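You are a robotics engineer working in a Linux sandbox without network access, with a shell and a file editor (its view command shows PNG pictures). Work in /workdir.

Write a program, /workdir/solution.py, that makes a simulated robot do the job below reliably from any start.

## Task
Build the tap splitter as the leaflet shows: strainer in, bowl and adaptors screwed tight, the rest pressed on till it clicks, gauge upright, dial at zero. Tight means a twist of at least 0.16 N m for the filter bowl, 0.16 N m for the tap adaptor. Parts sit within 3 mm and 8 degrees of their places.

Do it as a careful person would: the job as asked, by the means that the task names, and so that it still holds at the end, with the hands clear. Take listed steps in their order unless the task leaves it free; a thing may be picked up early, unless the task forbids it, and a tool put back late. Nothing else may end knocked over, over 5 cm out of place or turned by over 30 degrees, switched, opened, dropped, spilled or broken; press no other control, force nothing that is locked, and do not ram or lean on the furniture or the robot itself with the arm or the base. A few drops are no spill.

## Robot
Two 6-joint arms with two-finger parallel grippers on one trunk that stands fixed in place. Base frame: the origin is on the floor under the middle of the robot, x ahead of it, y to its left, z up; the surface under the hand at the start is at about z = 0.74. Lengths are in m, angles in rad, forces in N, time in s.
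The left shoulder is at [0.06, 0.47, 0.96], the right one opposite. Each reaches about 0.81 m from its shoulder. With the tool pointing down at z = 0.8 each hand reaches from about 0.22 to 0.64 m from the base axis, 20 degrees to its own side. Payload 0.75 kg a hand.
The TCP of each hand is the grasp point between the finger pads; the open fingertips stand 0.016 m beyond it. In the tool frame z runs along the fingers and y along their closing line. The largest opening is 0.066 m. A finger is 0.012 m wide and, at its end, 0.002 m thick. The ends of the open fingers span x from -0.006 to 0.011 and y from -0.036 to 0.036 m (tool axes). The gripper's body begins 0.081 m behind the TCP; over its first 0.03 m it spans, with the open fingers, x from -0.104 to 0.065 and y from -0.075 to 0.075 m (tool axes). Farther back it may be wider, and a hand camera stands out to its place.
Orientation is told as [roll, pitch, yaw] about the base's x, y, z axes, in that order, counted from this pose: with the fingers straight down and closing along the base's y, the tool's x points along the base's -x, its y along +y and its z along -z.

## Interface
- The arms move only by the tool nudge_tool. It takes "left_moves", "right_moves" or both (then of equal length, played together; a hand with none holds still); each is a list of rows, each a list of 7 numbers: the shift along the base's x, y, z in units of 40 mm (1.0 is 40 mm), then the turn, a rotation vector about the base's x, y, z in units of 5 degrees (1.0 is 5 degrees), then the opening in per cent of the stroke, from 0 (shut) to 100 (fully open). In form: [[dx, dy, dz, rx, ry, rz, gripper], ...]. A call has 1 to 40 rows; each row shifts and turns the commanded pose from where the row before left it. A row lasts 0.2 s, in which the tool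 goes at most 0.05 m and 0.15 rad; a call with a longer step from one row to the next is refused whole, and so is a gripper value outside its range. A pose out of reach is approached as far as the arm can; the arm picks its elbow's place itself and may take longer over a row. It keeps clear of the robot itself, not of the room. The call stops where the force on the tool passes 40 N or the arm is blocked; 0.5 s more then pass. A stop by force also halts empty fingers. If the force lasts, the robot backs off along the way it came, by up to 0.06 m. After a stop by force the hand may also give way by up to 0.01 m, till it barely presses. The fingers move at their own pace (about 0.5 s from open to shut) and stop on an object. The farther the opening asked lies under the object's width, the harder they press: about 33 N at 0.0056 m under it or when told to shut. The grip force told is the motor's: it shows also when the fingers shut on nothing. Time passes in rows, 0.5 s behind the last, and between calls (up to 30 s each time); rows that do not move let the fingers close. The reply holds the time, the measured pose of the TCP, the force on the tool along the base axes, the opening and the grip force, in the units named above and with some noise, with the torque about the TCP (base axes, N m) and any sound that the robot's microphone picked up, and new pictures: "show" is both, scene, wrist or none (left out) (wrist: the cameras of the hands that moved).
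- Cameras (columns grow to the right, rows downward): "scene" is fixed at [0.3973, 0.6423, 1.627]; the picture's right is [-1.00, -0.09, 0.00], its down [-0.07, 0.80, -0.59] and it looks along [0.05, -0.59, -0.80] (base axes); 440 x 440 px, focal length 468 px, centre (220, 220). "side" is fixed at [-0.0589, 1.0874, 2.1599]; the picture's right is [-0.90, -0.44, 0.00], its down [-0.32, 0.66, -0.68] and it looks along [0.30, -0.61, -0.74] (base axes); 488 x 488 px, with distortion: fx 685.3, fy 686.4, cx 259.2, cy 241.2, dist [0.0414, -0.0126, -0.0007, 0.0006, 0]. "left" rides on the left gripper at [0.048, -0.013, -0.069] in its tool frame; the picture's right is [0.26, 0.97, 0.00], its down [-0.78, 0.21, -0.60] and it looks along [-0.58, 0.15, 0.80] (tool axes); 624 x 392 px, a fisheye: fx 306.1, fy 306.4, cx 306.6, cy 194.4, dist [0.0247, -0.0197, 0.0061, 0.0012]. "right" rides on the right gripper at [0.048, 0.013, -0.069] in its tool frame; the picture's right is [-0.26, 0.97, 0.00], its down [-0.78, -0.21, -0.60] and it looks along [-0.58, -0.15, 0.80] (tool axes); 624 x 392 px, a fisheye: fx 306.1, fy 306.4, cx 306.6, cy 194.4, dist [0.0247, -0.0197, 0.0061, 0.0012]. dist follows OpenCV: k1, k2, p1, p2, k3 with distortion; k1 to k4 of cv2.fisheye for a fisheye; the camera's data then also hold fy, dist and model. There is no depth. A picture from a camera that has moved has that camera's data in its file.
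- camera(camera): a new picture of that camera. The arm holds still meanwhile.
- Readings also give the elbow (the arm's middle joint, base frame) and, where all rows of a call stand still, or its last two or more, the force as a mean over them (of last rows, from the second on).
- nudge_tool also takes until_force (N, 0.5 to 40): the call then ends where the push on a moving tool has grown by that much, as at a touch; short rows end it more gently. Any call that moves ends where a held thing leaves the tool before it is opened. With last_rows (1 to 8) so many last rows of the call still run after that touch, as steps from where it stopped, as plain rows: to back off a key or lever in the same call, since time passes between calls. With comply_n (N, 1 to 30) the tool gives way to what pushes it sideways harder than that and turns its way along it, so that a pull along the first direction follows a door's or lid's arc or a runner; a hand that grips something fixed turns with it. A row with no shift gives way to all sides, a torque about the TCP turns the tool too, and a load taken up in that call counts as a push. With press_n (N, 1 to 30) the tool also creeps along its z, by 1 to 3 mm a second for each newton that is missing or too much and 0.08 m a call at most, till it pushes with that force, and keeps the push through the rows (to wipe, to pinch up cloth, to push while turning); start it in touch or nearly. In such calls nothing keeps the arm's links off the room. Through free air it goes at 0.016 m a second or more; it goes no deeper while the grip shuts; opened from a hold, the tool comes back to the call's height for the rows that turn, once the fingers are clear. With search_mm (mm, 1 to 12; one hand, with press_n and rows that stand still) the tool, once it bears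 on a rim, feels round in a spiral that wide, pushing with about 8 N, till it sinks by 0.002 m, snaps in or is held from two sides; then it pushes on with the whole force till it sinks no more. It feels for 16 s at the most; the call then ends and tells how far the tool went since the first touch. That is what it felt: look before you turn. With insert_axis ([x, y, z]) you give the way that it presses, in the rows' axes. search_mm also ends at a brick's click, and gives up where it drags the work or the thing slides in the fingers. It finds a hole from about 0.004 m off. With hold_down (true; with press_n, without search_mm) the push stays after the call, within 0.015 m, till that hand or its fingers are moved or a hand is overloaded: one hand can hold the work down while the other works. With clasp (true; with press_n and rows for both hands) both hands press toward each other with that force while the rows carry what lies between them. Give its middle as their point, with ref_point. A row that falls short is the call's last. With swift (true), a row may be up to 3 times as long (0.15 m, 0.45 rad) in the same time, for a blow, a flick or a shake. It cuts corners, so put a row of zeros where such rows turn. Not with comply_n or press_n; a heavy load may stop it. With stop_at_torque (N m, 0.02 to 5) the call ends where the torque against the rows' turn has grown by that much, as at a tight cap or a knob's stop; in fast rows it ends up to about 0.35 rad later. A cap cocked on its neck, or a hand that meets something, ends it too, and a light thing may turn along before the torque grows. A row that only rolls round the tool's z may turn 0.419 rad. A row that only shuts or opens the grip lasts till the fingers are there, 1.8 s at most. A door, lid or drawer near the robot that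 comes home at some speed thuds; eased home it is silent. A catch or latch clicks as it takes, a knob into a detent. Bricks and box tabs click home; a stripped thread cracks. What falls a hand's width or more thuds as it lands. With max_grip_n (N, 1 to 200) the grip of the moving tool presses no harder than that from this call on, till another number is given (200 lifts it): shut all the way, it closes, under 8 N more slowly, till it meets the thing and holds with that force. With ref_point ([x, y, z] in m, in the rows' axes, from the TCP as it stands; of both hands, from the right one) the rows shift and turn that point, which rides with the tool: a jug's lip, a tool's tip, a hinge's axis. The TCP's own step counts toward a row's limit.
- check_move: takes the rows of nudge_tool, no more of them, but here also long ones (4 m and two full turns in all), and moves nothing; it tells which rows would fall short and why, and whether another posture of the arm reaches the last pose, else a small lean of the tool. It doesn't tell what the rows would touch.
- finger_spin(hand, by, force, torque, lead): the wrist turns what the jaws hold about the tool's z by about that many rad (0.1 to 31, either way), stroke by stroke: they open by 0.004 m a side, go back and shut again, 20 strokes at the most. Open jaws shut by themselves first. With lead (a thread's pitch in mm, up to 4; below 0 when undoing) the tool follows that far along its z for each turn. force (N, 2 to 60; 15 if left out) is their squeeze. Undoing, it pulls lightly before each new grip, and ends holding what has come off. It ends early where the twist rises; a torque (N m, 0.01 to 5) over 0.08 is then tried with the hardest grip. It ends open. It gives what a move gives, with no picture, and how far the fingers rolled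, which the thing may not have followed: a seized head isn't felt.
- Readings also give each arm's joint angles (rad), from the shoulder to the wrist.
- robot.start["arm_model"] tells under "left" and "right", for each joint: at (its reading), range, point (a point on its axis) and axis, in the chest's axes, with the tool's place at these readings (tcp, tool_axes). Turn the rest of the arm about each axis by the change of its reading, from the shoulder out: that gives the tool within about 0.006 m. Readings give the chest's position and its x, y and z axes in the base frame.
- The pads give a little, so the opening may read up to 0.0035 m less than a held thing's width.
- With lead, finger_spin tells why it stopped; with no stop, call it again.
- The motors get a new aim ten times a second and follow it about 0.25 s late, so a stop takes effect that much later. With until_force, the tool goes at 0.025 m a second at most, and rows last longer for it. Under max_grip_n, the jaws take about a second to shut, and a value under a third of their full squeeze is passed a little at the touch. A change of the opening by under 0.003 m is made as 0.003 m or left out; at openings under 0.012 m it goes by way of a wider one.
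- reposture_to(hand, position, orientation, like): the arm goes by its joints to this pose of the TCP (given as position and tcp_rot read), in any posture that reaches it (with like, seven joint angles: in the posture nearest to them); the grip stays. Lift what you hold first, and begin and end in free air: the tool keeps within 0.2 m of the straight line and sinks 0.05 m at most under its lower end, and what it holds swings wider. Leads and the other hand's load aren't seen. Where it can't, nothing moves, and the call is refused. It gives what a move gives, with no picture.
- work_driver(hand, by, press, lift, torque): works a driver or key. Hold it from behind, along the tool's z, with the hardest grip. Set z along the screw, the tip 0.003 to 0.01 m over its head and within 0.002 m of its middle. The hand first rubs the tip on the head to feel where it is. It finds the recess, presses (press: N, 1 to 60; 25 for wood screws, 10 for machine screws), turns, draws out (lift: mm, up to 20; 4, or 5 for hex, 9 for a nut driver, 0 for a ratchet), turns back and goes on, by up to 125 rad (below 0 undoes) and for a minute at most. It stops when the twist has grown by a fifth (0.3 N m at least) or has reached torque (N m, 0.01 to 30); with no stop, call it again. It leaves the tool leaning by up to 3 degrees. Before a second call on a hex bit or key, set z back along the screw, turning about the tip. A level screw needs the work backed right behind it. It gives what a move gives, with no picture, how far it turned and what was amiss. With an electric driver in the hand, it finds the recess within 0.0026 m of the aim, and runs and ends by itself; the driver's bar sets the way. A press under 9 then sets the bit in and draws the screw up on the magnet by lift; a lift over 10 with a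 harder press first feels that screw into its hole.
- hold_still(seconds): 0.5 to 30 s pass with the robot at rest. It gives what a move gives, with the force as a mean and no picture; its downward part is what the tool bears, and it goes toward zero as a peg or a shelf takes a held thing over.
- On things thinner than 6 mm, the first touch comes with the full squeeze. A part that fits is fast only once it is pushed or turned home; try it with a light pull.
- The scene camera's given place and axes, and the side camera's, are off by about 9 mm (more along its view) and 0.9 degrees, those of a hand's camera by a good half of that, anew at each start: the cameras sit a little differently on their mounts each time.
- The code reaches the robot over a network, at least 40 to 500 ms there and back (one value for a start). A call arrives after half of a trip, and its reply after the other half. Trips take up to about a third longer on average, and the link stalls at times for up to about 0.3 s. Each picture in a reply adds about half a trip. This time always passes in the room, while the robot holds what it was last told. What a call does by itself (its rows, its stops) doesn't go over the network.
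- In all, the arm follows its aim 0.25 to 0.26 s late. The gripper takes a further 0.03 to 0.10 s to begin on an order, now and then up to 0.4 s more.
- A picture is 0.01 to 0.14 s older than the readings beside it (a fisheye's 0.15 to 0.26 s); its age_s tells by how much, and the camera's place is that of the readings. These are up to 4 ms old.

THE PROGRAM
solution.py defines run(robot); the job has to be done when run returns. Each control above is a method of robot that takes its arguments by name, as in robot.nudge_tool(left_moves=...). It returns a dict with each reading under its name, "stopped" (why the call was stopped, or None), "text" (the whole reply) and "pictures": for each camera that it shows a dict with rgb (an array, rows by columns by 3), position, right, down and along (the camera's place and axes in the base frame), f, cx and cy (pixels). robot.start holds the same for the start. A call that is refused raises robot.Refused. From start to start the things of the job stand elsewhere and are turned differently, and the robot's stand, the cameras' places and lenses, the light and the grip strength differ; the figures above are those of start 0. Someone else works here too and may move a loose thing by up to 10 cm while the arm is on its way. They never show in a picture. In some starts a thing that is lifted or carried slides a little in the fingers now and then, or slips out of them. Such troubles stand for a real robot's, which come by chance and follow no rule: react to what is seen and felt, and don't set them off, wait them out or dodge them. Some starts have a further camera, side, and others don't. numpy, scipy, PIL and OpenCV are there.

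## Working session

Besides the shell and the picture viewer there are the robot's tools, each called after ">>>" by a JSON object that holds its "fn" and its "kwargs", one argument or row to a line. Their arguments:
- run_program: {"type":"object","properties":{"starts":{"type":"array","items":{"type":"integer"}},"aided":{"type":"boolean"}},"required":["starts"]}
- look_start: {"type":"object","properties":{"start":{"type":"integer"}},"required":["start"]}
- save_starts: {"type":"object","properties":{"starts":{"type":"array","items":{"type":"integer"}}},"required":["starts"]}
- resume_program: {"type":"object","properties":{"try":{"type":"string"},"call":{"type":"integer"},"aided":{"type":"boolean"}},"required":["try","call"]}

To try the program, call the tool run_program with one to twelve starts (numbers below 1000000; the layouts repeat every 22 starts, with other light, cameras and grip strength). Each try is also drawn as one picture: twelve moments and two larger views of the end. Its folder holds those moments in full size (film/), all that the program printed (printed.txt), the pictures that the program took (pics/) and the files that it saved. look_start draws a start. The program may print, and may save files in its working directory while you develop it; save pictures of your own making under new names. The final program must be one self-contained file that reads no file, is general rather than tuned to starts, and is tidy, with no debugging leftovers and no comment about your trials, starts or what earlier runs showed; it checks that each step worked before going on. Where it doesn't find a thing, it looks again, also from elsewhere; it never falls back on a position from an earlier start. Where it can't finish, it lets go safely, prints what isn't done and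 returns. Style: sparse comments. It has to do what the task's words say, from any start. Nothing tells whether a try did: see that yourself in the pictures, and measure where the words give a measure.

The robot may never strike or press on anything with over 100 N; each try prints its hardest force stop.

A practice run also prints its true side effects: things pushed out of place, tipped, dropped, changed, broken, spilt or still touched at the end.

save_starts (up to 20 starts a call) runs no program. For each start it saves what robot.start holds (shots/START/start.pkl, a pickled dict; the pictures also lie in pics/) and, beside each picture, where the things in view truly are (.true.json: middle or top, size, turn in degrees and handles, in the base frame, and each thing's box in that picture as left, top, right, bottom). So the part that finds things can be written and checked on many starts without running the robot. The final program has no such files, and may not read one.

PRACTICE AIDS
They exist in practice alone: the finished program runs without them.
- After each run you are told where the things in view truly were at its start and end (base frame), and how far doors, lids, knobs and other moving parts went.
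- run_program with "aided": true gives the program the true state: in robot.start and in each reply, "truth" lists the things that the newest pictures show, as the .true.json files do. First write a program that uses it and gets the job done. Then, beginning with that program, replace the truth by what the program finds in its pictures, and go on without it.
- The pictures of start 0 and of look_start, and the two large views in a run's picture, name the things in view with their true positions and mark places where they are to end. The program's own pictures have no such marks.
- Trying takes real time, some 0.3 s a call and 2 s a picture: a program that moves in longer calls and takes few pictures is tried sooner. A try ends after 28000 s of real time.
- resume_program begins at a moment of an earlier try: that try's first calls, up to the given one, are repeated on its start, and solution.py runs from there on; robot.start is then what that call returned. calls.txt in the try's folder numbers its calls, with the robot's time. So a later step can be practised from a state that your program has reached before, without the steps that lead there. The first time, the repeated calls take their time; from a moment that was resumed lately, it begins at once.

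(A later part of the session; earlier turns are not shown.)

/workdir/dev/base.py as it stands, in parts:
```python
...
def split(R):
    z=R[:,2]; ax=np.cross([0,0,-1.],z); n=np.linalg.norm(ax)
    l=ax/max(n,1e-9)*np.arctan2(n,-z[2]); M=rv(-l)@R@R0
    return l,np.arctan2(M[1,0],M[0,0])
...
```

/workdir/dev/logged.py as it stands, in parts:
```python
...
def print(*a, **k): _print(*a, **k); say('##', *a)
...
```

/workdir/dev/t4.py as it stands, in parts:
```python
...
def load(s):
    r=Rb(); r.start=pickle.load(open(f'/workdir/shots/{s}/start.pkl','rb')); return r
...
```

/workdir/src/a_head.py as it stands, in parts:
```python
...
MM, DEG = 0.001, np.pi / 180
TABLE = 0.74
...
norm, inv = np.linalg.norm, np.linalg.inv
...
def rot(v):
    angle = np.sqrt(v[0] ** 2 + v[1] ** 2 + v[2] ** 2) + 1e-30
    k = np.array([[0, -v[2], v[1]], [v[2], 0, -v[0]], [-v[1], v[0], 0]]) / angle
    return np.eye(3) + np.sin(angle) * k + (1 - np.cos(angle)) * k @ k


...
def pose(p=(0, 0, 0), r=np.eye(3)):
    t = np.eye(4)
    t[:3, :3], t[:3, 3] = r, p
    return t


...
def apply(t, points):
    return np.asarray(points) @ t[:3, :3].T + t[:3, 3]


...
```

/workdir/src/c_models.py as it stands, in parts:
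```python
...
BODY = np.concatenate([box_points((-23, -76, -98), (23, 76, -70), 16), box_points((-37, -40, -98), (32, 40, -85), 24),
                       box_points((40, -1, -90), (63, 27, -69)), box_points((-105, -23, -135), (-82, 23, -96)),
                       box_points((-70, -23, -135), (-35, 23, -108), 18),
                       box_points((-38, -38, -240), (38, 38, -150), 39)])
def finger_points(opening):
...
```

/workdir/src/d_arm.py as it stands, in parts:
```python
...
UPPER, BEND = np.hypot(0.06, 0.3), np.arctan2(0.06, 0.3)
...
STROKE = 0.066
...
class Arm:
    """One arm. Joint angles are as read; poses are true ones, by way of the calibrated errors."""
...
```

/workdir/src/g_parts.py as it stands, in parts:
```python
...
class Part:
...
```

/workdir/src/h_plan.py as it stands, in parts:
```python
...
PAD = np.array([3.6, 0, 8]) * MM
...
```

>>> {"fn": "run_program", "kwargs": {
  "starts": [44,45,46,47,48,49,50,51,52,53,54,55],
  "aided": false
}}

```text
start 44: the program ran to its end; ended at 2069 s after 773 calls; force stops 2, the hardest at 40 N; side effects: none; picture: runs/037_start44/film.png
truly, at the start (base frame, m): mesh strainer middle [0.278, 0.171, 0.765], turned -138.0 degrees; filter bowl middle [0.509, 0.266, 0.762], turned 129.0 degrees; tap adaptor middle [0.399, -0.141, 0.754], turned 8.0 degrees; tap adaptor middle [0.619, -0.219, 0.754], turned -152.0 degrees; tap adaptor middle [0.412, -0.459, 0.754], turned -61.0 degrees; valve handle middle [0.65, 0.376, 0.75], turned -132.0 degrees; valve handle middle [0.407, 0.236, 0.75], turned -118.0 degrees; valve handle middle [0.469, 0.337, 0.75], turned -176.0 degrees; timer dial middle [0.586, 0.262, 0.749], turned -3.0 degrees; pressure gauge middle [0.583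, 0.342, 0.755], turned -9.0 degrees; hose connector middle [0.544, -0.466, 0.754], turned 16.0 degrees; sprinkler head middle [0.6, -0.343, 0.764], turned -8.0 degrees; spray nozzle middle [0.388, -0.311, 0.754], turned 97.0 degrees
truly, at the end (base frame, m): mesh strainer middle [0.555, 0.168, 0.815], turned 74.0 degrees; filter bowl middle [0.555, 0.168, 0.82], turned -103.0 degrees; tap adaptor middle [0.45, -0.13, 0.81], turned 47.0 degrees; tap adaptor middle [0.45, -0.06, 0.81], turned -76.0 degrees; tap adaptor middle [0.45, 0.01, 0.81], turned -116.0 degrees; valve handle middle [0.505, -0.13, 0.799], turned 90.0 degrees; valve handle middle [0.505, -0.06, 0.799], turned -90.0 degrees; valve handle middle [0.505, 0.01, 0.799], turned -90.0 degrees; timer dial middle [0.55, 0.088, 0.804], turned -90.0 degrees; pressure gauge middle [0.559, -0.095, 0.811], turned -89.0 degrees; hose connector middle [0.449, 0.01, 0.844], turned -77.0 degrees; sprinkler head middle [0.45, -0.06, 0.833], turned 21.0 degrees; spray nozzle middle [0.45, -0.131, 0.846], turned -93.0 degrees
The tap splitter is built.

start 45: the program ran to its end; ended at 1797 s after 727 calls; force stops 0; side effects: none; picture: runs/037_start45/film.png
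truly, at the start (base frame, m): mesh strainer middle [0.402, 0.2, 0.765], turned -178.0 degrees; filter bowl middle [0.389, 0.276, 0.762], turned -129.0 degrees; tap adaptor middle [0.492, -0.202, 0.754], turned 35.0 degrees; tap adaptor middle [0.56, -0.201, 0.754], turned 42.0 degrees; tap adaptor middle [0.445, -0.354, 0.754], turned -45.0 degrees; valve handle middle [0.582, 0.402, 0.75], turned 179.0 degrees; valve handle middle [0.714, 0.409, 0.75], turned 137.0 degrees; valve handle middle [0.667, 0.335, 0.75], turned -154.0 degrees; timer dial middle [0.578, 0.292, 0.749], turned -157.0 degrees; pressure gauge middle [0.503, 0.467, 0.755], turned 51.0 degrees; hose connector middle [0.599, -0.393, 0.754], turned 87.0 degrees; sprinkler head middle [0.316, -0.17, 0.764], turned 163.0 degrees; spray nozzle middle [0.69, -0.377, 0.754], turned 95.0 degrees
truly, at the end (base frame, m): mesh strainer middle [0.555, 0.168, 0.815], turned 138.0 degrees; filter bowl middle [0.555, 0.168, 0.82], turned 71.0 degrees; tap adaptor middle [0.45, -0.06, 0.81], turned 152.0 degrees; tap adaptor middle [0.45, -0.13, 0.81], turned -43.0 degrees; tap adaptor middle [0.45, 0.01, 0.81], turned -50.0 degrees; valve handle middle [0.505, 0.01, 0.799], turned -90.0 degrees; valve handle middle [0.505, -0.13, 0.799], turned 90.0 degrees; valve handle middle [0.505, -0.06, 0.799], turned 90.0 degrees; timer dial middle [0.55, 0.088, 0.804], turned -90.0 degrees; pressure gauge middle [0.559, -0.095, 0.811], turned -90.0 degrees; hose connector middle [0.449, 0.011, 0.844], turned -91.0 degrees; sprinkler head middle [0.45, -0.06, 0.833], turned 87.0 degrees; spray nozzle middle [0.45, -0.131, 0.845], turned -164.0 degrees
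The tap splitter is built.

start 46: the program ran to its end; ended at 1630 s after 650 calls; force stops 0; side effects: none; picture: runs/037_start46/film.png
truly, at the start (base frame, m): mesh strainer middle [0.433, 0.454, 0.765], turned 138.0 degrees; filter bowl middle [0.538, 0.445, 0.762], turned 71.0 degrees; tap adaptor middle [0.415, -0.194, 0.754], turned -12.0 degrees; tap adaptor middle [0.666, -0.268, 0.754], turned -3.0 degrees; tap adaptor middle [0.675, -0.362, 0.754], turned -167.0 degrees; valve handle middle [0.785, 0.483, 0.75], turned -23.0 degrees; valve handle middle [0.656, 0.26, 0.75], turned 110.0 degrees; valve handle middle [0.624, 0.024, 0.75], turned 75.0 degrees; timer dial middle [0.511, 0.363, 0.749], turned 143.0 degrees; pressure gauge middle [0.633, 0.401, 0.755], turned 158.0 degrees; hose connector middle [0.515, -0.155, 0.754], turned -124.0 degrees; sprinkler head middle [0.542, -0.235, 0.764], turned -101.0 degrees; spray nozzle middle [0.404, -0.376, 0.753], turned -116.0 degrees
truly, at the end (base frame, m): mesh strainer middle [0.555, 0.218, 0.815], turned -58.0 degrees; filter bowl middle [0.555, 0.218, 0.82], turned -44.0 degrees; tap adaptor middle [0.45, -0.01, 0.81], turned 77.0 degrees; tap adaptor middle [0.45, -0.08, 0.81], turned 149.0 degrees; tap adaptor middle [0.45, 0.06, 0.81], turned -91.0 degrees; valve handle middle [0.505, -0.01, 0.799], turned -89.0 degrees; valve handle middle [0.505, -0.08, 0.799], turned 90.0 degrees; valve handle middle [0.505, 0.06, 0.799], turned 90.0 degrees; timer dial middle [0.55, 0.138, 0.804], turned -90.0 degrees; pressure gauge middle [0.559, -0.045, 0.811], turned -90.0 degrees; hose connector middle [0.45, 0.06, 0.844], turned -165.0 degrees; sprinkler head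 middle [0.45, -0.01, 0.833], turned -68.0 degrees; spray nozzle middle [0.45, -0.08, 0.845], turned 102.0 degrees
The tap splitter is built.

start 47: the program ran to its end; ended at 1573 s after 650 calls; force stops 0; side effects: none; picture: runs/037_start47/film.png
truly, at the start (base frame, m): mesh strainer middle [0.351, 0.297, 0.765], turned 65.0 degrees; filter bowl middle [0.48, 0.441, 0.762], turned -141.0 degrees; tap adaptor middle [0.346, -0.222, 0.754], turned -112.0 degrees; tap adaptor middle [0.408, -0.291, 0.754], turned -150.0 degrees; tap adaptor middle [0.533, -0.446, 0.754], turned 8.0 degrees; valve handle middle [0.657, 0.394, 0.75], turned 10.0 degrees; valve handle middle [0.786, 0.481, 0.75], turned -4.0 degrees; valve handle middle [0.711, 0.354, 0.75], turned -178.0 degrees; timer dial middle [0.493, 0.33, 0.749], turned -82.0 degrees; pressure gauge middle [0.562, 0.45, 0.755], turned 68.0 degrees; hose connector middle [0.531, -0.208, 0.754], turned 35.0 degrees; sprinkler head middle [0.626, -0.255, 0.764], turned -69.0 degrees; spray nozzle middle [0.55, -0.372, 0.753], turned -64.0 degrees; leaflet middle [0.725, 0.066, 0.873], turned -96.0 degrees
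truly, at the end (base frame, m): mesh strainer middle [0.555, 0.218, 0.815], turned 24.0 degrees; filter bowl middle [0.555, 0.218, 0.82], turned 150.0 degrees; tap adaptor middle [0.45, 0.06, 0.81], turned -172.0 degrees; tap adaptor middle [0.45, -0.01, 0.81], turned -3.0 degrees; tap adaptor middle [0.45, -0.08, 0.81], turned 110.0 degrees; valve handle middle [0.505, -0.01, 0.799], turned -90.0 degrees; valve handle middle [0.505, 0.06, 0.799], turned -90.0 degrees; valve handle middle [0.505, -0.08, 0.799], turned 90.0 degrees; timer dial middle [0.55, 0.138, 0.804], turned -90.0 degrees; pressure gauge middle [0.559, -0.045, 0.811], turned -90.0 degrees; hose connector middle [0.45, 0.06, 0.845], turned -142.0 degrees; sprinkler head middle [0.45, -0.01, 0.833], turned -38.0 degrees; spray nozzle middle [0.45, -0.08, 0.845], turned 71.0 degrees
The tap splitter is built.

start 48: the program ran to its end; ended at 1683 s after 658 calls; force stops 1, the hardest at 40 N; side effects: none; picture: runs/037_start48/film.png
truly, at the start (base frame, m): mesh strainer middle [0.386, 0.291, 0.765], turned -43.0 degrees; filter bowl middle [0.459, 0.331, 0.762], turned 79.0 degrees; tap adaptor middle [0.395, -0.203, 0.754], turned 119.0 degrees; tap adaptor middle [0.546, -0.243, 0.76], turned -64.0 degrees; tap adaptor middle [0.418, -0.305, 0.754], turned -86.0 degrees; valve handle middle [0.633, 0.605, 0.75], turned -118.0 degrees; valve handle middle [0.615, 0.221, 0.75], turned -81.0 degrees; valve handle middle [0.425, 0.534, 0.75], turned 82.0 degrees; timer dial middle [0.572, 0.355, 0.749], turned 74.0 degrees; pressure gauge middle [0.549, 0.506, 0.755], turned -131.0 degrees; hose connector middle [0.788, -0.368, 0.754], turned 17.0 degrees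; sprinkler head middle [0.659, -0.272, 0.764], turned 4.0 degrees; spray nozzle middle [0.554, -0.318, 0.754], turned 155.0 degrees; leaflet middle [0.77, 0.196, 0.873], turned -93.0 degrees
truly, at the end (base frame, m): mesh strainer middle [0.554, 0.218, 0.815], turned 166.0 degrees; filter bowl middle [0.555, 0.218, 0.82], turned 60.0 degrees; tap adaptor middle [0.45, -0.08, 0.81], turned 67.0 degrees; tap adaptor middle [0.45, 0.06, 0.81], turned -48.0 degrees; tap adaptor middle [0.45, -0.01, 0.81], turned -40.0 degrees; valve handle middle [0.505, -0.08, 0.799], turned 90.0 degrees; valve handle middle [0.505, -0.01, 0.799], turned -91.0 degrees; valve handle middle [0.505, 0.06, 0.799], turned -90.0 degrees; timer dial middle [0.55, 0.138, 0.804], turned -90.0 degrees; pressure gauge middle [0.559, -0.045, 0.811], turned -90.0 degrees; hose connector middle [0.45, 0.061, 0.845], turned 110.0 degrees; sprinkler head middle [0.45, -0.01, 0.833], turned 34.0 degrees; spray nozzle middle [0.45, -0.08, 0.845], turned -166.0 degrees
The tap splitter is built.

start 49: the program ran to its end; ended at 2245 s after 815 calls; force stops 0; side effects: none; picture: runs/037_start49/film.png
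truly, at the start (base frame, m): mesh strainer middle [0.537, 0.208, 0.765], turned -50.0 degrees; filter bowl middle [0.521, 0.347, 0.762], turned -68.0 degrees; tap adaptor middle [0.481, -0.274, 0.754], turned 171.0 degrees; tap adaptor middle [0.563, -0.358, 0.754], turned 14.0 degrees; tap adaptor middle [0.323, -0.357, 0.754], turned 35.0 degrees; valve handle middle [0.739, 0.332, 0.75], turned 85.0 degrees; valve handle middle [0.329, 0.254, 0.75], turned 101.0 degrees; valve handle middle [0.394, 0.14, 0.75], turned -149.0 degrees; timer dial middle [0.596, 0.235, 0.749], turned 24.0 degrees; pressure gauge middle [0.519, 0.433, 0.755], turned 30.0 degrees; hose connector middle [0.493, -0.385, 0.754], turned 67.0 degrees; sprinkler head middle [0.652, -0.379, 0.764], turned 98.0 degrees; spray nozzle middle [0.374, -0.26, 0.754], turned -128.0 degrees
truly, at the end (base frame, m): mesh strainer middle [0.555, 0.117, 0.815], turned -35.0 degrees; filter bowl middle [0.555, 0.118, 0.82], turned -18.0 degrees; tap adaptor middle [0.45, -0.11, 0.81], turned 1.0 degrees; tap adaptor middle [0.45, -0.18, 0.81], turned -34.0 degrees; tap adaptor middle [0.45, -0.04, 0.81], turned -174.0 degrees; valve handle middle [0.828, 0.302, 0.75], turned 85.0 degrees; valve handle middle [0.505, -0.04, 0.799], turned 90.0 degrees; valve handle middle [0.505, -0.11, 0.799], turned 89.0 degrees; timer dial middle [0.596, 0.235, 0.749], turned 24.0 degrees; pressure gauge middle [0.519, 0.433, 0.755], turned 30.0 degrees; hose connector middle [0.493, -0.385, 0.754], turned 67.0 degrees; sprinkler head middle [0.652, -0.379, 0.764], turned 98.0 degrees; spray nozzle middle [0.374, -0.26, 0.754], turned -128.0 degrees; spare tape roll middle [0.515, 0.795, 0.764], turned -90.0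 degrees
Trouble: the adaptor left the fingers
Trouble: no handle is in sight and in reach
Trouble: no handle is in sight and in reach
Trouble: no handle is in sight and in reach
Trouble: no handle is in sight and in reach
Trouble: no handle is in sight and in reach
Trouble: no handle is in sight and in reach
Trouble: no handle is in sight and in reach
Trouble: no handle is in sight and in reach
Trouble: no handle is in sight and in reach
Not done: handle, gauge, dial, connector, sprinkler, nozzle

start 50: the program ran to its end; ended at 2048 s after 773 calls; force stops 0; side effects: none; picture: runs/037_start50/film.png
truly, at the start (base frame, m): mesh strainer middle [0.461, 0.255, 0.765], turned -93.0 degrees; filter bowl middle [0.362, 0.347, 0.762], turned 69.0 degrees; tap adaptor middle [0.259, -0.104, 0.754], turned -147.0 degrees; tap adaptor middle [0.273, -0.303, 0.754], turned 129.0 degrees; tap adaptor middle [0.515, -0.361, 0.754], turned 146.0 degrees; valve handle middle [0.406, 0.269, 0.75], turned -120.0 degrees; valve handle middle [0.586, 0.463, 0.75], turned -127.0 degrees; valve handle middle [0.528, 0.342, 0.75], turned 96.0 degrees; timer dial middle [0.59, 0.282, 0.749], turned -146.0 degrees; pressure gauge middle [0.682, 0.407, 0.755], turned -95.0 degrees; hose connector middle [0.522, -0.202, 0.754], turned 3.0 degrees; sprinkler head middle [0.646, -0.332, 0.764], turned 150.0 degrees; spray nozzle middle [0.676, -0.4, 0.754], turned 171.0 degrees; leaflet middle [0.755, 0.051, 0.873], turned -91.0 degrees
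truly, at the end (base frame, m): mesh strainer middle [0.555, 0.168, 0.815], turned 175.0 degrees; filter bowl middle [0.555, 0.168, 0.82], turned 165.0 degrees; tap adaptor middle [0.45, -0.13, 0.81], turned 144.0 degrees; tap adaptor middle [0.45, -0.06, 0.81], turned -179.0 degrees; tap adaptor middle [0.45, 0.01, 0.81], turned -101.0 degrees; valve handle middle [0.505, -0.06, 0.799], turned 90.0 degrees; valve handle middle [0.505, -0.13, 0.799], turned 90.0 degrees; valve handle middle [0.505, 0.01, 0.799], turned -90.0 degrees; timer dial middle [0.55, 0.088, 0.804], turned -90.0 degrees; pressure gauge middle [0.559, -0.095, 0.811], turned -90.0 degrees; hose connector middle [0.449, 0.01, 0.845], turned -128.0 degrees; sprinkler head middle [0.45, -0.06, 0.833], turned -174.0 degrees; spray nozzle middle [0.45, -0.131, 0.846], turned 166.0 degrees
Trouble: the gauge left the fingers
The tap splitter is built.

start 51: the program ran to its end; ended at 1695 s after 615 calls; force stops 0; side effects: none; picture: runs/037_start51/film.png
truly, at the start (base frame, m): mesh strainer middle [0.286, 0.248, 0.765], turned -91.0 degrees; filter bowl middle [0.629, 0.432, 0.762], turned -87.0 degrees; tap adaptor middle [0.378, -0.092, 0.754], turned -13.0 degrees; tap adaptor middle [0.618, -0.194, 0.754], turned -98.0 degrees; tap adaptor middle [0.454, -0.286, 0.754], turned -51.0 degrees; valve handle middle [0.658, 0.275, 0.75], turned 165.0 degrees; valve handle middle [0.554, 0.49, 0.75], turned 116.0 degrees; valve handle middle [0.631, 0.344, 0.75], turned 40.0 degrees; timer dial middle [0.491, 0.385, 0.749], turned 9.0 degrees; pressure gauge middle [0.752, 0.351, 0.755], turned 174.0 degrees; hose connector middle [0.281, -0.189, 0.754],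 turned 128.0 degrees; sprinkler head middle [0.712, -0.266, 0.764], turned -104.0 degrees; spray nozzle middle [0.601, -0.42, 0.754], turned 165.0 degrees
truly, at the end (base frame, m): mesh strainer middle [0.555, 0.218, 0.815], turned -16.0 degrees; filter bowl middle [0.555, 0.218, 0.82], turned -57.0 degrees; tap adaptor middle [0.45, -0.08, 0.81], turned 82.0 degrees; tap adaptor middle [0.45, -0.01, 0.81], turned -10.0 degrees; tap adaptor middle [0.45, 0.06, 0.81], turned -120.0 degrees; valve handle middle [0.505, -0.08, 0.799], turned 90.0 degrees; valve handle middle [0.505, -0.01, 0.799], turned 90.0 degrees; valve handle middle [0.505, 0.06, 0.799], turned 90.0 degrees; timer dial middle [0.55, 0.138, 0.804], turned -90.0 degrees; pressure gauge middle [0.559, -0.045, 0.811], turned -90.0 degrees; hose connector middle [0.45, 0.061, 0.844], turned 61.0 degrees; sprinkler head middle [0.45, -0.01, 0.833], turned -73.0 degrees; spray nozzle middle [0.45, -0.08, 0.845], turned 105.0 degrees
The tap splitter is built.

start 52: the program ran to its end; ended at 1607 s after 624 calls; force stops 0; side effects: none; picture: runs/037_start52/film.png
truly, at the start (base frame, m): mesh strainer middle [0.46, 0.332, 0.765], turned -76.0 degrees; filter bowl middle [0.452, 0.514, 0.762], turned 22.0 degrees; tap adaptor middle [0.381, -0.068, 0.754], turned -80.0 degrees; tap adaptor middle [0.538, -0.378, 0.754], turned 98.0 degrees; tap adaptor middle [0.414, -0.364, 0.754], turned -153.0 degrees; valve handle middle [0.642, 0.431, 0.75], turned -138.0 degrees; valve handle middle [0.719, 0.397, 0.75], turned -138.0 degrees; valve handle middle [0.521, 0.363, 0.75], turned 129.0 degrees; timer dial middle [0.601, 0.346, 0.749], turned -22.0 degrees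; pressure gauge middle [0.577, 0.47, 0.755], turned 76.0 degrees; hose connector middle [0.694, -0.281, 0.754], turned 154.0 degrees; sprinkler head middle [0.6, -0.251, 0.764], turned -125.0 degrees; spray nozzle middle [0.379, -0.274, 0.753], turned -63.0 degrees; leaflet middle [0.786, 0.085, 0.873], turned -81.0 degrees
truly, at the end (base frame, m): mesh strainer middle [0.555, 0.218, 0.815], turned -15.0 degrees; filter bowl middle [0.555, 0.218, 0.82], turned 14.0 degrees; tap adaptor middle [0.45, -0.08, 0.81], turned 91.0 degrees; tap adaptor middle [0.45, -0.01, 0.81], turned -87.0 degrees; tap adaptor middle [0.45, 0.06, 0.81], turned 165.0 degrees; valve handle middle [0.505, -0.01, 0.799], turned 90.0 degrees; valve handle middle [0.505, -0.08, 0.799], turned 90.0 degrees; valve handle middle [0.505, 0.06, 0.799], turned 90.0 degrees; timer dial middle [0.55, 0.138, 0.804], turned -90.0 degrees; pressure gauge middle [0.559, -0.045, 0.811], turned -90.0 degrees; hose connector middle [0.45, 0.061, 0.845], turned 28.0 degrees; sprinkler head middle [0.45, -0.01, 0.833], turned -108.0 degrees; spray nozzle middle [0.45, -0.081, 0.846], turned 175.0 degrees
The tap splitter is built.

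start 53: the program ran to its end; ended at 1579 s after 665 calls; force stops 0; side effects: none; picture: runs/037_start53/film.png
truly, at the start (base frame, m): mesh strainer middle [0.512, 0.257, 0.765], turned 77.0 degrees; filter bowl middle [0.423, 0.407, 0.762], turned 137.0 degrees; tap adaptor middle [0.427, -0.282, 0.754], turned -8.0 degrees; tap adaptor middle [0.511, -0.326, 0.754], turned -107.0 degrees; tap adaptor middle [0.766, -0.344, 0.754], turned 118.0 degrees; valve handle middle [0.626, 0.234, 0.75], turned 88.0 degrees; valve handle middle [0.672, 0.359, 0.75], turned -136.0 degrees; valve handle middle [0.422, 0.192, 0.75], turned 86.0 degrees; timer dial middle [0.499, 0.197, 0.749], turned -95.0 degrees; pressure gauge middle [0.543, 0.333, 0.755], turned -13.0 degrees; hose connector middle [0.539, -0.456, 0.754], turned -176.0 degrees; sprinkler head middle [0.397, -0.368, 0.764], turned 27.0 degrees; spray nozzle middle [0.623, -0.288, 0.754], turned -163.0 degrees
truly, at the end (base frame, m): mesh strainer middle [0.555, 0.118, 0.815], turned 78.0 degrees; filter bowl middle [0.555, 0.118, 0.82], turned -40.0 degrees; tap adaptor middle [0.45, -0.11, 0.81], turned -100.0 degrees; tap adaptor middle [0.45, -0.18, 0.81], turned -94.0 degrees; tap adaptor middle [0.45, -0.04, 0.81], turned -91.0 degrees; valve handle middle [0.505, -0.11, 0.799], turned -90.0 degrees; valve handle middle [0.505, -0.18, 0.799], turned 90.0 degrees; valve handle middle [0.505, -0.04, 0.799], turned 90.0 degrees; timer dial middle [0.55, 0.038, 0.804], turned -90.0 degrees; pressure gauge middle [0.559, -0.145, 0.811], turned -90.0 degrees; hose connector middle [0.449, -0.04, 0.845], turned 107.0 degrees; sprinkler head middle [0.45, -0.11,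 0.833], turned -4.0 degrees; spray nozzle middle [0.449, -0.18, 0.846], turned -71.0 degrees; spare tape roll middle [0.515, 0.795, 0.764], turned -90.0 degrees
The tap splitter is built.

start 54: the program ran to its end; ended at 1753 s after 714 calls; force stops 2, the hardest at 40 N; side effects: none; picture: runs/037_start54/film.png
truly, at the start (base frame, m): mesh strainer middle [0.371, 0.326, 0.765], turned 91.0 degrees; filter bowl middle [0.336, 0.397, 0.762], turned -111.0 degrees; tap adaptor middle [0.337, -0.17, 0.754], turned 171.0 degrees; tap adaptor middle [0.562, -0.313, 0.754], turned -56.0 degrees; tap adaptor middle [0.71, -0.359, 0.754], turned -149.0 degrees; valve handle middle [0.354, 0.277, 0.75], turned 144.0 degrees; valve handle middle [0.756, 0.313, 0.75], turned 78.0 degrees; valve handle middle [0.441, 0.534, 0.75], turned -90.0 degrees; timer dial middle [0.69, 0.4, 0.749], turned 148.0 degrees; pressure gauge middle [0.704, 0.517, 0.755], turned 35.0 degrees; hose connector middle [0.634, -0.257, 0.754], turned -132.0 degrees; sprinkler head middle [0.43, -0.336, 0.764], turned -167.0 degrees; spray nozzle middle [0.433, -0.444, 0.754], turned -88.0 degrees
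truly, at the end (base frame, m): mesh strainer middle [0.555, 0.217, 0.816], turned 45.0 degrees; filter bowl middle [0.555, 0.218, 0.82], turned 151.0 degrees; tap adaptor middle [0.45, 0.06, 0.81], turned -135.0 degrees; tap adaptor middle [0.45, -0.08, 0.81], turned 87.0 degrees; tap adaptor middle [0.45, -0.01, 0.81], turned -21.0 degrees; valve handle middle [0.505, 0.06, 0.799], turned -90.0 degrees; valve handle middle [0.505, -0.08, 0.799], turned -90.0 degrees; valve handle middle [0.505, -0.01, 0.799], turned 90.0 degrees; timer dial middle [0.55, 0.138, 0.804], turned -90.0 degrees; pressure gauge middle [0.559, -0.045, 0.811], turned -90.0 degrees; hose connector middle [0.449, 0.06, 0.844], turned 119.0 degrees; sprinkler head middle [0.45, -0.01, 0.833], turned -49.0 degrees; spray nozzle middle [0.45, -0.081, 0.846], turned 17.0 degrees
The tap splitter is built.

start 55: the program ran to its end; ended at 1668 s after 653 calls; force stops 0; side effects: none; picture: runs/037_start55/film.png
truly, at the start (base frame, m): mesh strainer middle [0.574, 0.266, 0.765], turned -30.0 degrees; filter bowl middle [0.534, 0.394, 0.762], turned -164.0 degrees; tap adaptor middle [0.341, -0.195, 0.754], turned 125.0 degrees; tap adaptor middle [0.416, -0.402, 0.754], turned 171.0 degrees; tap adaptor middle [0.51, -0.435, 0.754], turned 96.0 degrees; valve handle middle [0.647, 0.128, 0.75], turned -70.0 degrees; valve handle middle [0.648, 0.302, 0.75], turned -123.0 degrees; valve handle middle [0.613, -0.115, 0.75], turned -99.0 degrees; timer dial middle [0.544, 0.166, 0.749], turned -80.0 degrees; pressure gauge middle [0.449, 0.152, 0.755], turned -35.0 degrees; hose connector middle [0.62, -0.253, 0.754], turned -110.0 degrees; sprinkler head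 middle [0.58, -0.466, 0.764], turned 78.0 degrees; spray nozzle middle [0.775, -0.412, 0.753], turned 7.0 degrees
truly, at the end (base frame, m): mesh strainer middle [0.555, 0.069, 0.815], turned -31.0 degrees; filter bowl middle [0.555, 0.068, 0.82], turned 174.0 degrees; tap adaptor middle [0.45, -0.09, 0.81], turned -45.0 degrees; tap adaptor middle [0.45, -0.23, 0.81], turned -127.0 degrees; tap adaptor middle [0.45, -0.16, 0.81], turned 100.0 degrees; valve handle middle [0.505, -0.23, 0.799], turned -90.0 degrees; valve handle middle [0.505, -0.16, 0.799], turned 90.0 degrees; valve handle middle [0.505, -0.09, 0.799], turned -90.0 degrees; timer dial middle [0.55, -0.012, 0.804], turned -90.0 degrees; pressure gauge middle [0.559, -0.195, 0.811], turned -90.0 degrees; hose connector middle [0.45, -0.09, 0.844], turned 134.0 degrees; sprinkler head middle [0.45, -0.16, 0.833], turned 123.0 degrees; spray nozzle middle [0.449, -0.23, 0.845], turned 74.0 degrees; spare tape roll middle [0.515, 0.745, 0.764], turned -90.0 degrees
The tap splitter is built.
```

```bash
cd /workdir; ls runs/037_start49 runs/037_start49/film; ls runs/037_start49/pics | wc -l; ls runs/037_start49/pics | tail -5; head -5 runs/037_start49/calls.txt; cp solution.py /tmp/solution_037.py; cp -r src /tmp/src_037
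```

```text
runs/037_start49:
calls.txt
film
film.png
pics
printed.txt
solution.py

runs/037_start49/film:
00_0s.png
01_58s.png
02_128s.png
03_212s.png
04_356s.png
05_498s.png
06_784s.png
07_1031s.png
08_1275s.png
09_1575s.png
10_1848s.png
11_2245s.png
486
871_left.png
873_left.json
873_left.png
875_left.json
875_left.png
1 2.3 s reposture_to
2 3.8 s nudge_tool
3 4.1 s camera
4 6.7 s reposture_to
5 8.2 s nudge_tool
```

View /workdir/runs/037_start49/film.png

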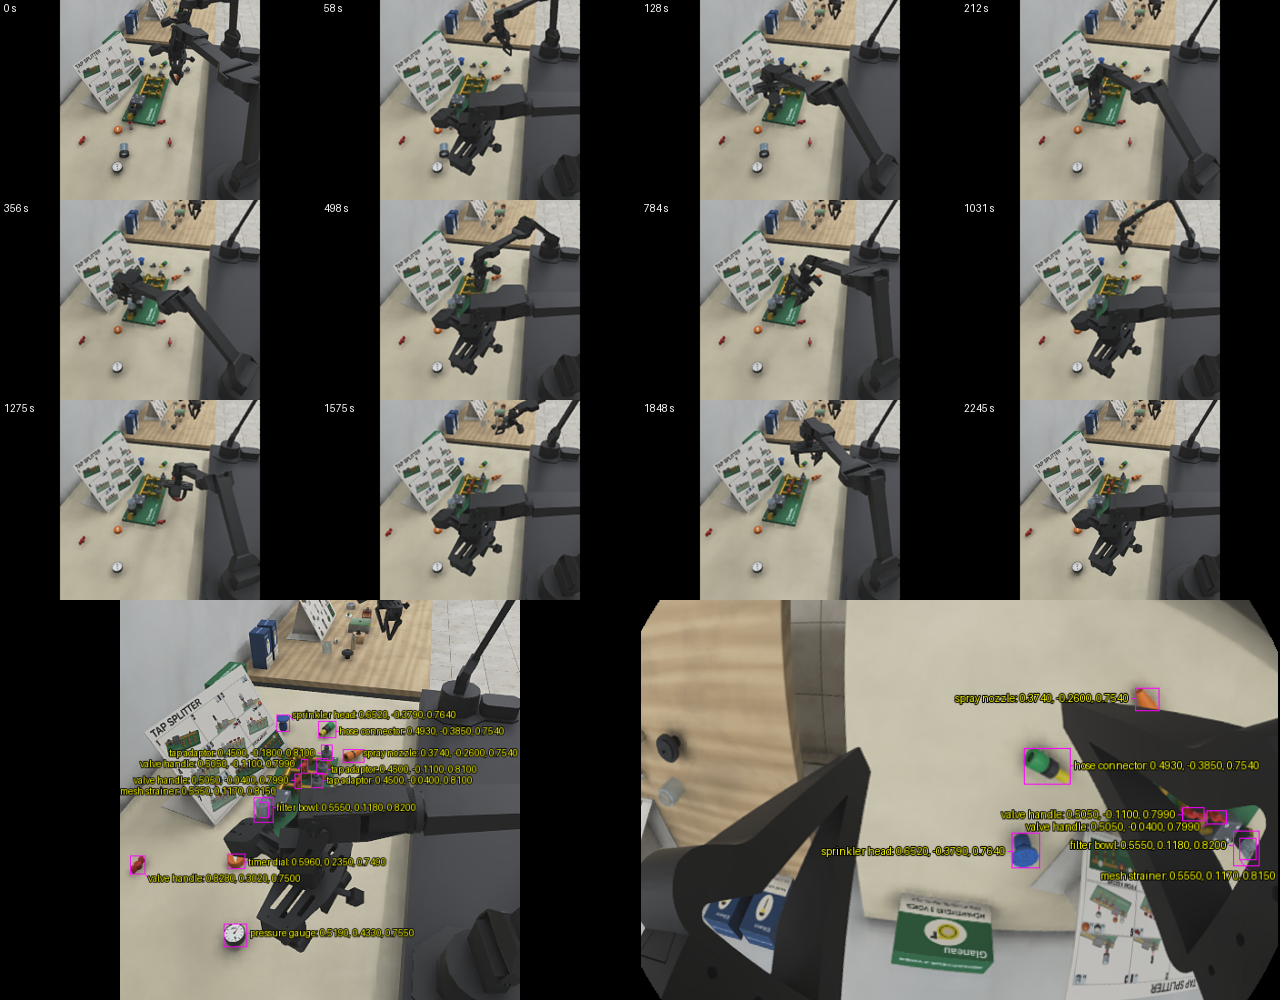

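View /workdir/runs/037_start50/film.png

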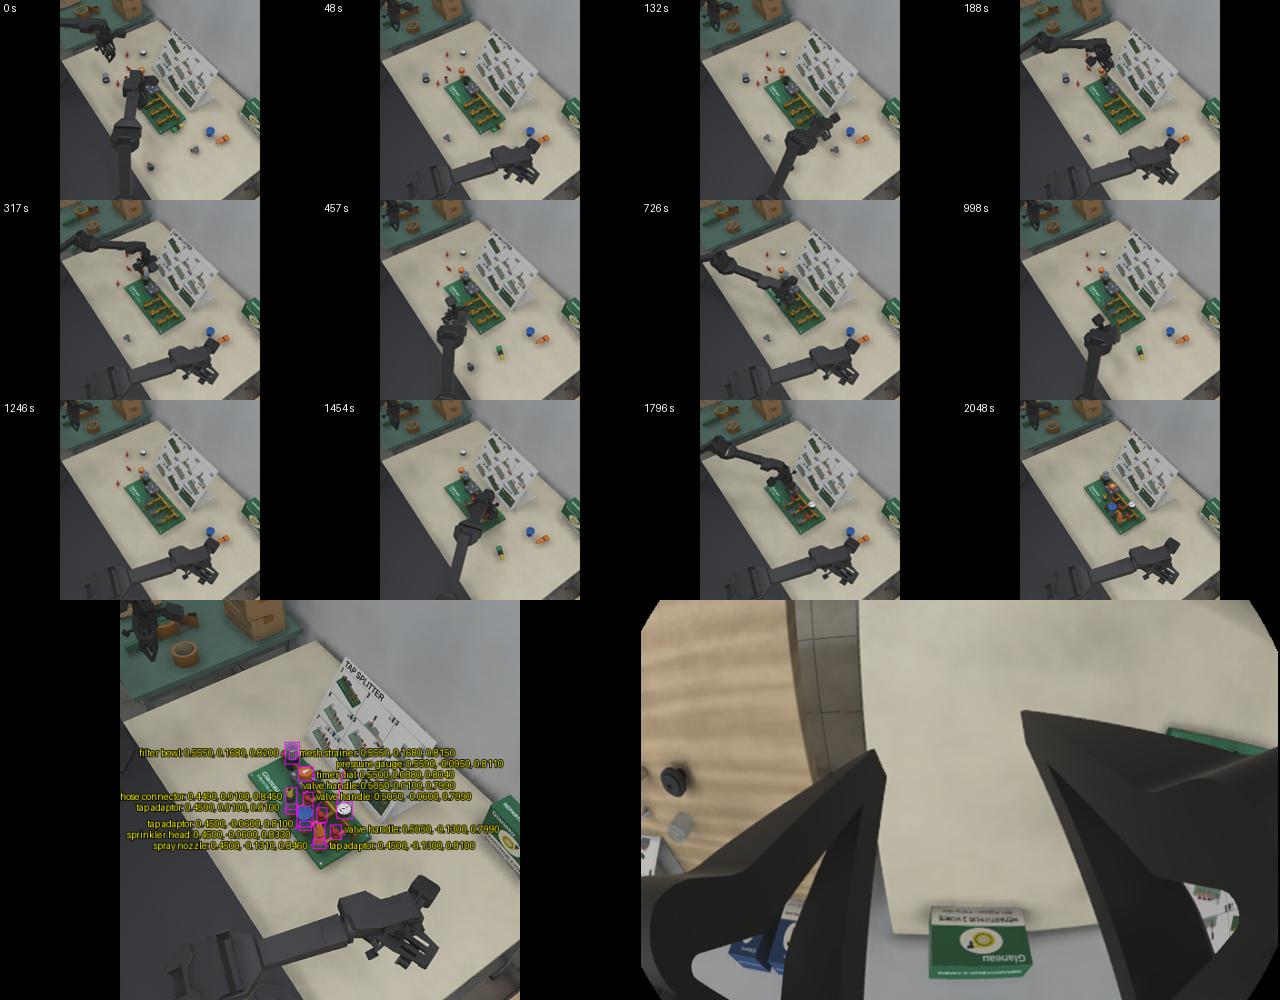

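>>> {"fn": "save_starts", "kwargs": {
  "starts": [49]
}}

```text
shots/49: start.pkl, pics/000_scene.true.json, pics/000_right.true.json, pics/000_left.true.json, pics/000_side.true.json
```

```bash
cd /workdir; cat dev/core.py | head -30; cat dev/mk.sh; sed -n '470,560p' runs/037_start49/calls.txt | awk '{printf "%s:%s:%s ", $1,$2,substr($4,1,3)}'; echo; ls runs/037_start49/pics | grep png | sed -n '95,135p' | tr '\n' ' '
```

```text
import sys,glob,pickle,time; sys.path.insert(0,'/workdir/dev')
import base
from show import sheet
__name__0=__name__
for _f in sorted(glob.glob('/workdir/src/*.py')): exec(compile(open(_f).read(),_f,'exec'))
np.set_printoptions(precision=2,suppress=True,linewidth=170)
def say(*a): pass
def true(*a): return ''
def checkpoint(*a): pass
def f6(v): return (v*[1e3,1e3,1e3,57.3,57.3,57.3]).round(1)
#!/bin/bash
cd /workdir; cat src/*.py "$@" dev/logged.py > solution.py; python3 -m py_compile solution.py
470:1399.6:nud 471:1399.8:cam 472:1401.8:nud 473:1403.3:nud 474:1404.7:nud 475:1406.6:nud 476:1406.9:cam 477:1410.2:nud 478:1410.5:cam 479:1412.6:nud 480:1412.9:cam 481:1415.0:nud 482:1416.4:nud 483:1417.8:nud 484:1419.1:nud 485:1420.5:nud 486:1421.8:nud 487:1423.3:nud 488:1424.5:nud 489:1426.4:nud 490:1426.7:cam 491:1432.8:nud 492:1433.8:rep 493:1437.6:nud 494:1437.8:cam 495:1440.9:nud 496:1442.8:nud 497:1448.4:nud 498:1448.7:cam 499:1455.4:nud 500:1455.6:cam 501:1459.2:nud 502:1459.4:cam 503:1462.1:nud 504:1462.3:cam 505:1466.6:nud 506:1466.9:cam 507:1471.0:nud 508:1471.2:cam 509:1474.5:nud 510:1474.7:cam 511:1478.4:nud 512:1478.6:cam 513:1482.0:nud 514:1482.3:cam 515:1487.0:nud 516:1488.0:rep 517:1494.2:nud 518:1494.4:cam 519:1500.5:nud 520:1500.8:cam 521:1504.7:nud 522:1504.9:cam 523:1508.2:nud 524:1508.4:cam 525:1512.4:nud 526:1512.6:cam 527:1517.9:nud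 528:1518.1:cam 529:1521.2:nud 530:1521.5:cam 531:1526.6:nud 532:1526.8:cam 533:1530.1:nud 534:1530.3:cam 535:1543.5:nud 536:1545.4:nud 537:1551.1:nud 538:1551.4:cam 539:1556.1:nud 540:1556.3:cam 541:1559.8:nud 542:1560.1:cam 543:1563.2:nud 544:1563.4:cam 545:1567.7:nud 546:1568.0:cam 547:1572.3:nud 548:1572.5:cam 549:1575.5:nud 550:1575.8:cam 551:1581.4:nud 552:1581.7:cam 553:1585.3:nud 554:1585.6:cam 555:1590.5:nud 556:1591.5:rep 557:1596.7:nud 558:1596.9:cam 559:1602.5:nud 560:1602.7:cam 
525_right.png 530_right.png 532_right.png 534_right.png 545_right.png 549_left.png 553_left.png 555_left.png 557_left.png 559_left.png 561_left.png 563_left.png 565_left.png 567_left.png 569_left.png 574_right.png 576_right.png 578_right.png 580_right.png 582_right.png 584_right.png 586_right.png 588_right.png 590_right.png 594_right.png 596_right.png 598_right.png 600_right.png 602_right.png 604_right.png 607_right.png 609_right.png 611_right.png 615_left.png 617_left.png 619_left.png 621_left.png 623_left.png 625_left.png 627_left.png 629_left.png 
```

```bash
cd /workdir/dev; cat > t31.py <<'EOF'
from core import *
st=pickle.load(open('/workdir/shots/49/start.pkl','rb'))
m=st['arm_model']['left']
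print(m.keys()); print(np.array(m['range'])); print(np.array(m['point']), st['chest position'])
for s in (0,49):
    s_=pickle.load(open(f'/workdir/shots/{s}/start.pkl','rb')); print(s,np.add(s_['chest position'],s_['arm_model']['left']['point'][1]).round(3))
EOF
python3 t31.py; cd ..; python3 - <<'EOF'
import cv2,numpy as np,glob,json
fs=sorted(glob.glob('runs/037_start49/pics/*_left.png'))
sel=[f for f in fs if 547<=int(f.split('/')[-1][:3])<=570]
ims=[cv2.putText(cv2.imread(f),f.split('/')[-1],(10,20),0,0.6,(0,255,255),1) for f in sel[:6]]
cv2.imwrite('view/v.png',np.vstack([np.hstack(ims[i:i+2]) for i in range(0,len(ims)-1,2)]))
EOF
```

```text
dict_keys(['at', 'range', 'point', 'axis', 'slides', 'tcp', 'tool_axes'])
[[-3.05  3.05]
 [-1.82  1.22]
 [ 0.    0.  ]
 [ 0.03  3.11]
 [-3.05  3.05]
 [-1.83  2.2 ]
 [-3.05  3.05]]
[[ 0.06  0.47 -0.05]
 [ 0.06  0.47  0.  ]
 [ 0.06  0.47  0.  ]
 [ 0.14  0.37  0.28]
 [ 0.27  0.21  0.28]
 [ 0.33  0.14  0.28]
 [ 0.33  0.14  0.18]] [0.0001, -0.0001, 0.9599]
0 [0.06 0.47 0.96]
49 [0.06 0.47 0.96]
```

View /workdir/view/v.png

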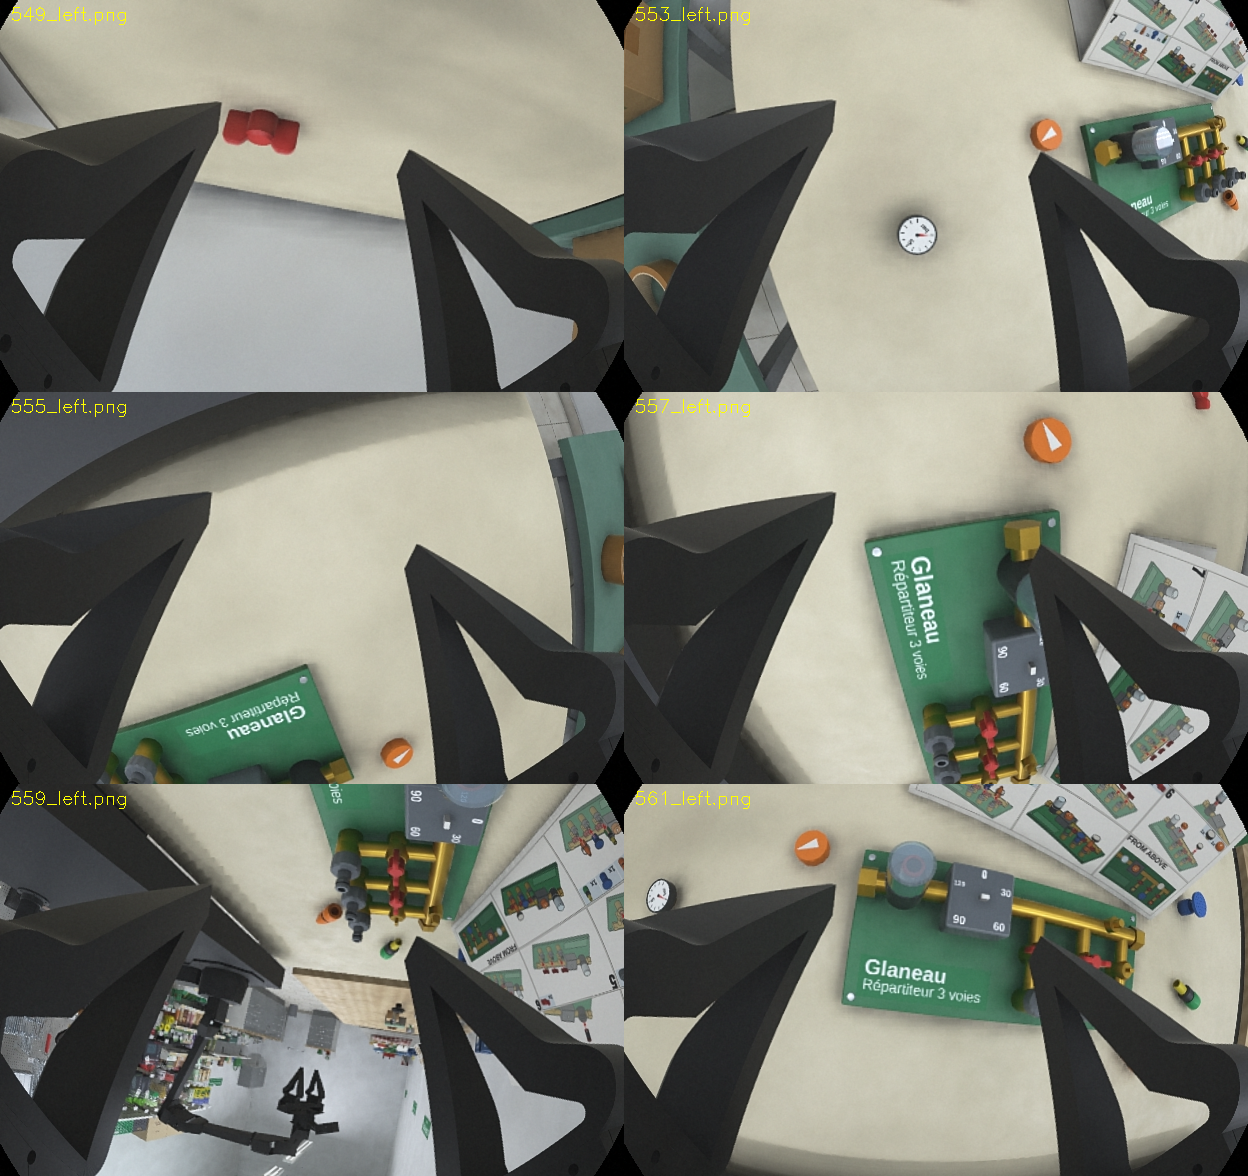

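```bash
cd /workdir/dev; cat > t32.py <<'EOF'
from core import *
import core
st=pickle.load(open('/workdir/shots/49/start.pkl','rb'))
class R: start=st
arms=[Arm(R,h) for h in ('left','right')]
arm=arms[0]
at=pose((0.828,0.302,TABLE),rot(Z*85*DEG)); part=Part('handle',at,1)
rng=np.random.default_rng(0)
for point,line,width in [((0,0,13),Y,17.8),((0,0,15),X,43.6),((16,0,14),Y,5.5),((16,0,18),Y,5.5),((19,0,17),Y,5.5),((-16,0,18),Y,5.5)]:
  for tip in (0.003,0.006):
    turns=Rotation.random(400000,rng).as_matrix(); opening=min(width*MM+0.011,STROKE)
    tools=pose(apply(at,np.multiply(point,MM)))@np.tile(np.eye(4),(len(turns),1,1)); tools[:,:3,:3]=turns; tools=tools@pose(-PAD-Z*tip)
    closing=turns[:,:,1]@at[:3,:3]; skew=np.arcsin(np.minimum(norm(np.cross(closing,line),axis=1),1))
    wr=norm(tools[:,:3,3]-0.2*tools[:,:3,2]-arm.shoulder[:3,3],axis=1)
    ok=np.flatnonzero((skew<60*DEG)&(wr<0.64)&(turns[:,2,2]<-0.1))
    own=np.r_[finger_points(opening),BODY*[1,-1,1]]
    low=(np.einsum('nj,mj->nm',tools[ok,2,:3],own)+tools[ok,2,3][:,None]).min(1)-TABLE
    ok=ok[low>0.002]
    out=[]
    for lim in (15,30,45,60):
        o=ok[skew[ok]<lim*DEG]
        if len(o): i=o[wr[o].argmin()]; out.append('%d: wrist %.3f pitch %.0f'%(lim,wr[i],np.arcsin(-turns[i,2,2])/DEG))
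    print(point,line,tip,out)
print('limit',UPPER+0.3,[ (e,round(np.sqrt(UPPER**2+.09+.6*UPPER*np.cos(e-BEND)),4)) for e in (0.52,0.45,0.4,0.3)])
EOF
OMP_NUM_THREADS=1 python3 t32.py
```

```text
(0, 0, 13) [0. 1. 0.] 0.003 ['60: wrist 0.623 pitch 33']
(0, 0, 13) [0. 1. 0.] 0.006 ['45: wrist 0.638 pitch 36', '60: wrist 0.617 pitch 33']
(0, 0, 15) [1. 0. 0.] 0.003 ['15: wrist 0.612 pitch 30', '30: wrist 0.612 pitch 30', '45: wrist 0.612 pitch 30', '60: wrist 0.612 pitch 30']
(0, 0, 15) [1. 0. 0.] 0.006 ['15: wrist 0.607 pitch 28', '30: wrist 0.607 pitch 28', '45: wrist 0.607 pitch 28', '60: wrist 0.607 pitch 28']
(16, 0, 14) [0. 1. 0.] 0.003 ['45: wrist 0.635 pitch 41', '60: wrist 0.617 pitch 34']
(16, 0, 14) [0. 1. 0.] 0.006 ['45: wrist 0.633 pitch 40', '60: wrist 0.615 pitch 32']
(16, 0, 18) [0. 1. 0.] 0.003 ['45: wrist 0.635 pitch 43', '60: wrist 0.613 pitch 30']
(16, 0, 18) [0. 1. 0.] 0.006 ['45: wrist 0.633 pitch 43', '60: wrist 0.609 pitch 29']
(19, 0, 17) [0. 1. 0.] 0.003 ['45: wrist 0.635 pitch 43', '60: wrist 0.612 pitch 30']
(19, 0, 17) [0. 1. 0.] 0.006 ['45: wrist 0.632 pitch 39', '60: wrist 0.610 pitch 31']
(-16, 0, 18) [0. 1. 0.] 0.003 ['45: wrist 0.637 pitch 40', '60: wrist 0.617 pitch 30']
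(-16, 0, 18) [0. 1. 0.] 0.006 ['45: wrist 0.634 pitch 37', '60: wrist 0.615 pitch 31']
limit 0.6059411708155671 [(0.52, np.float64(0.5981)), (0.45, np.float64(0.6011)), (0.4, np.float64(0.6028)), (0.3, np.float64(0.6051))]
```

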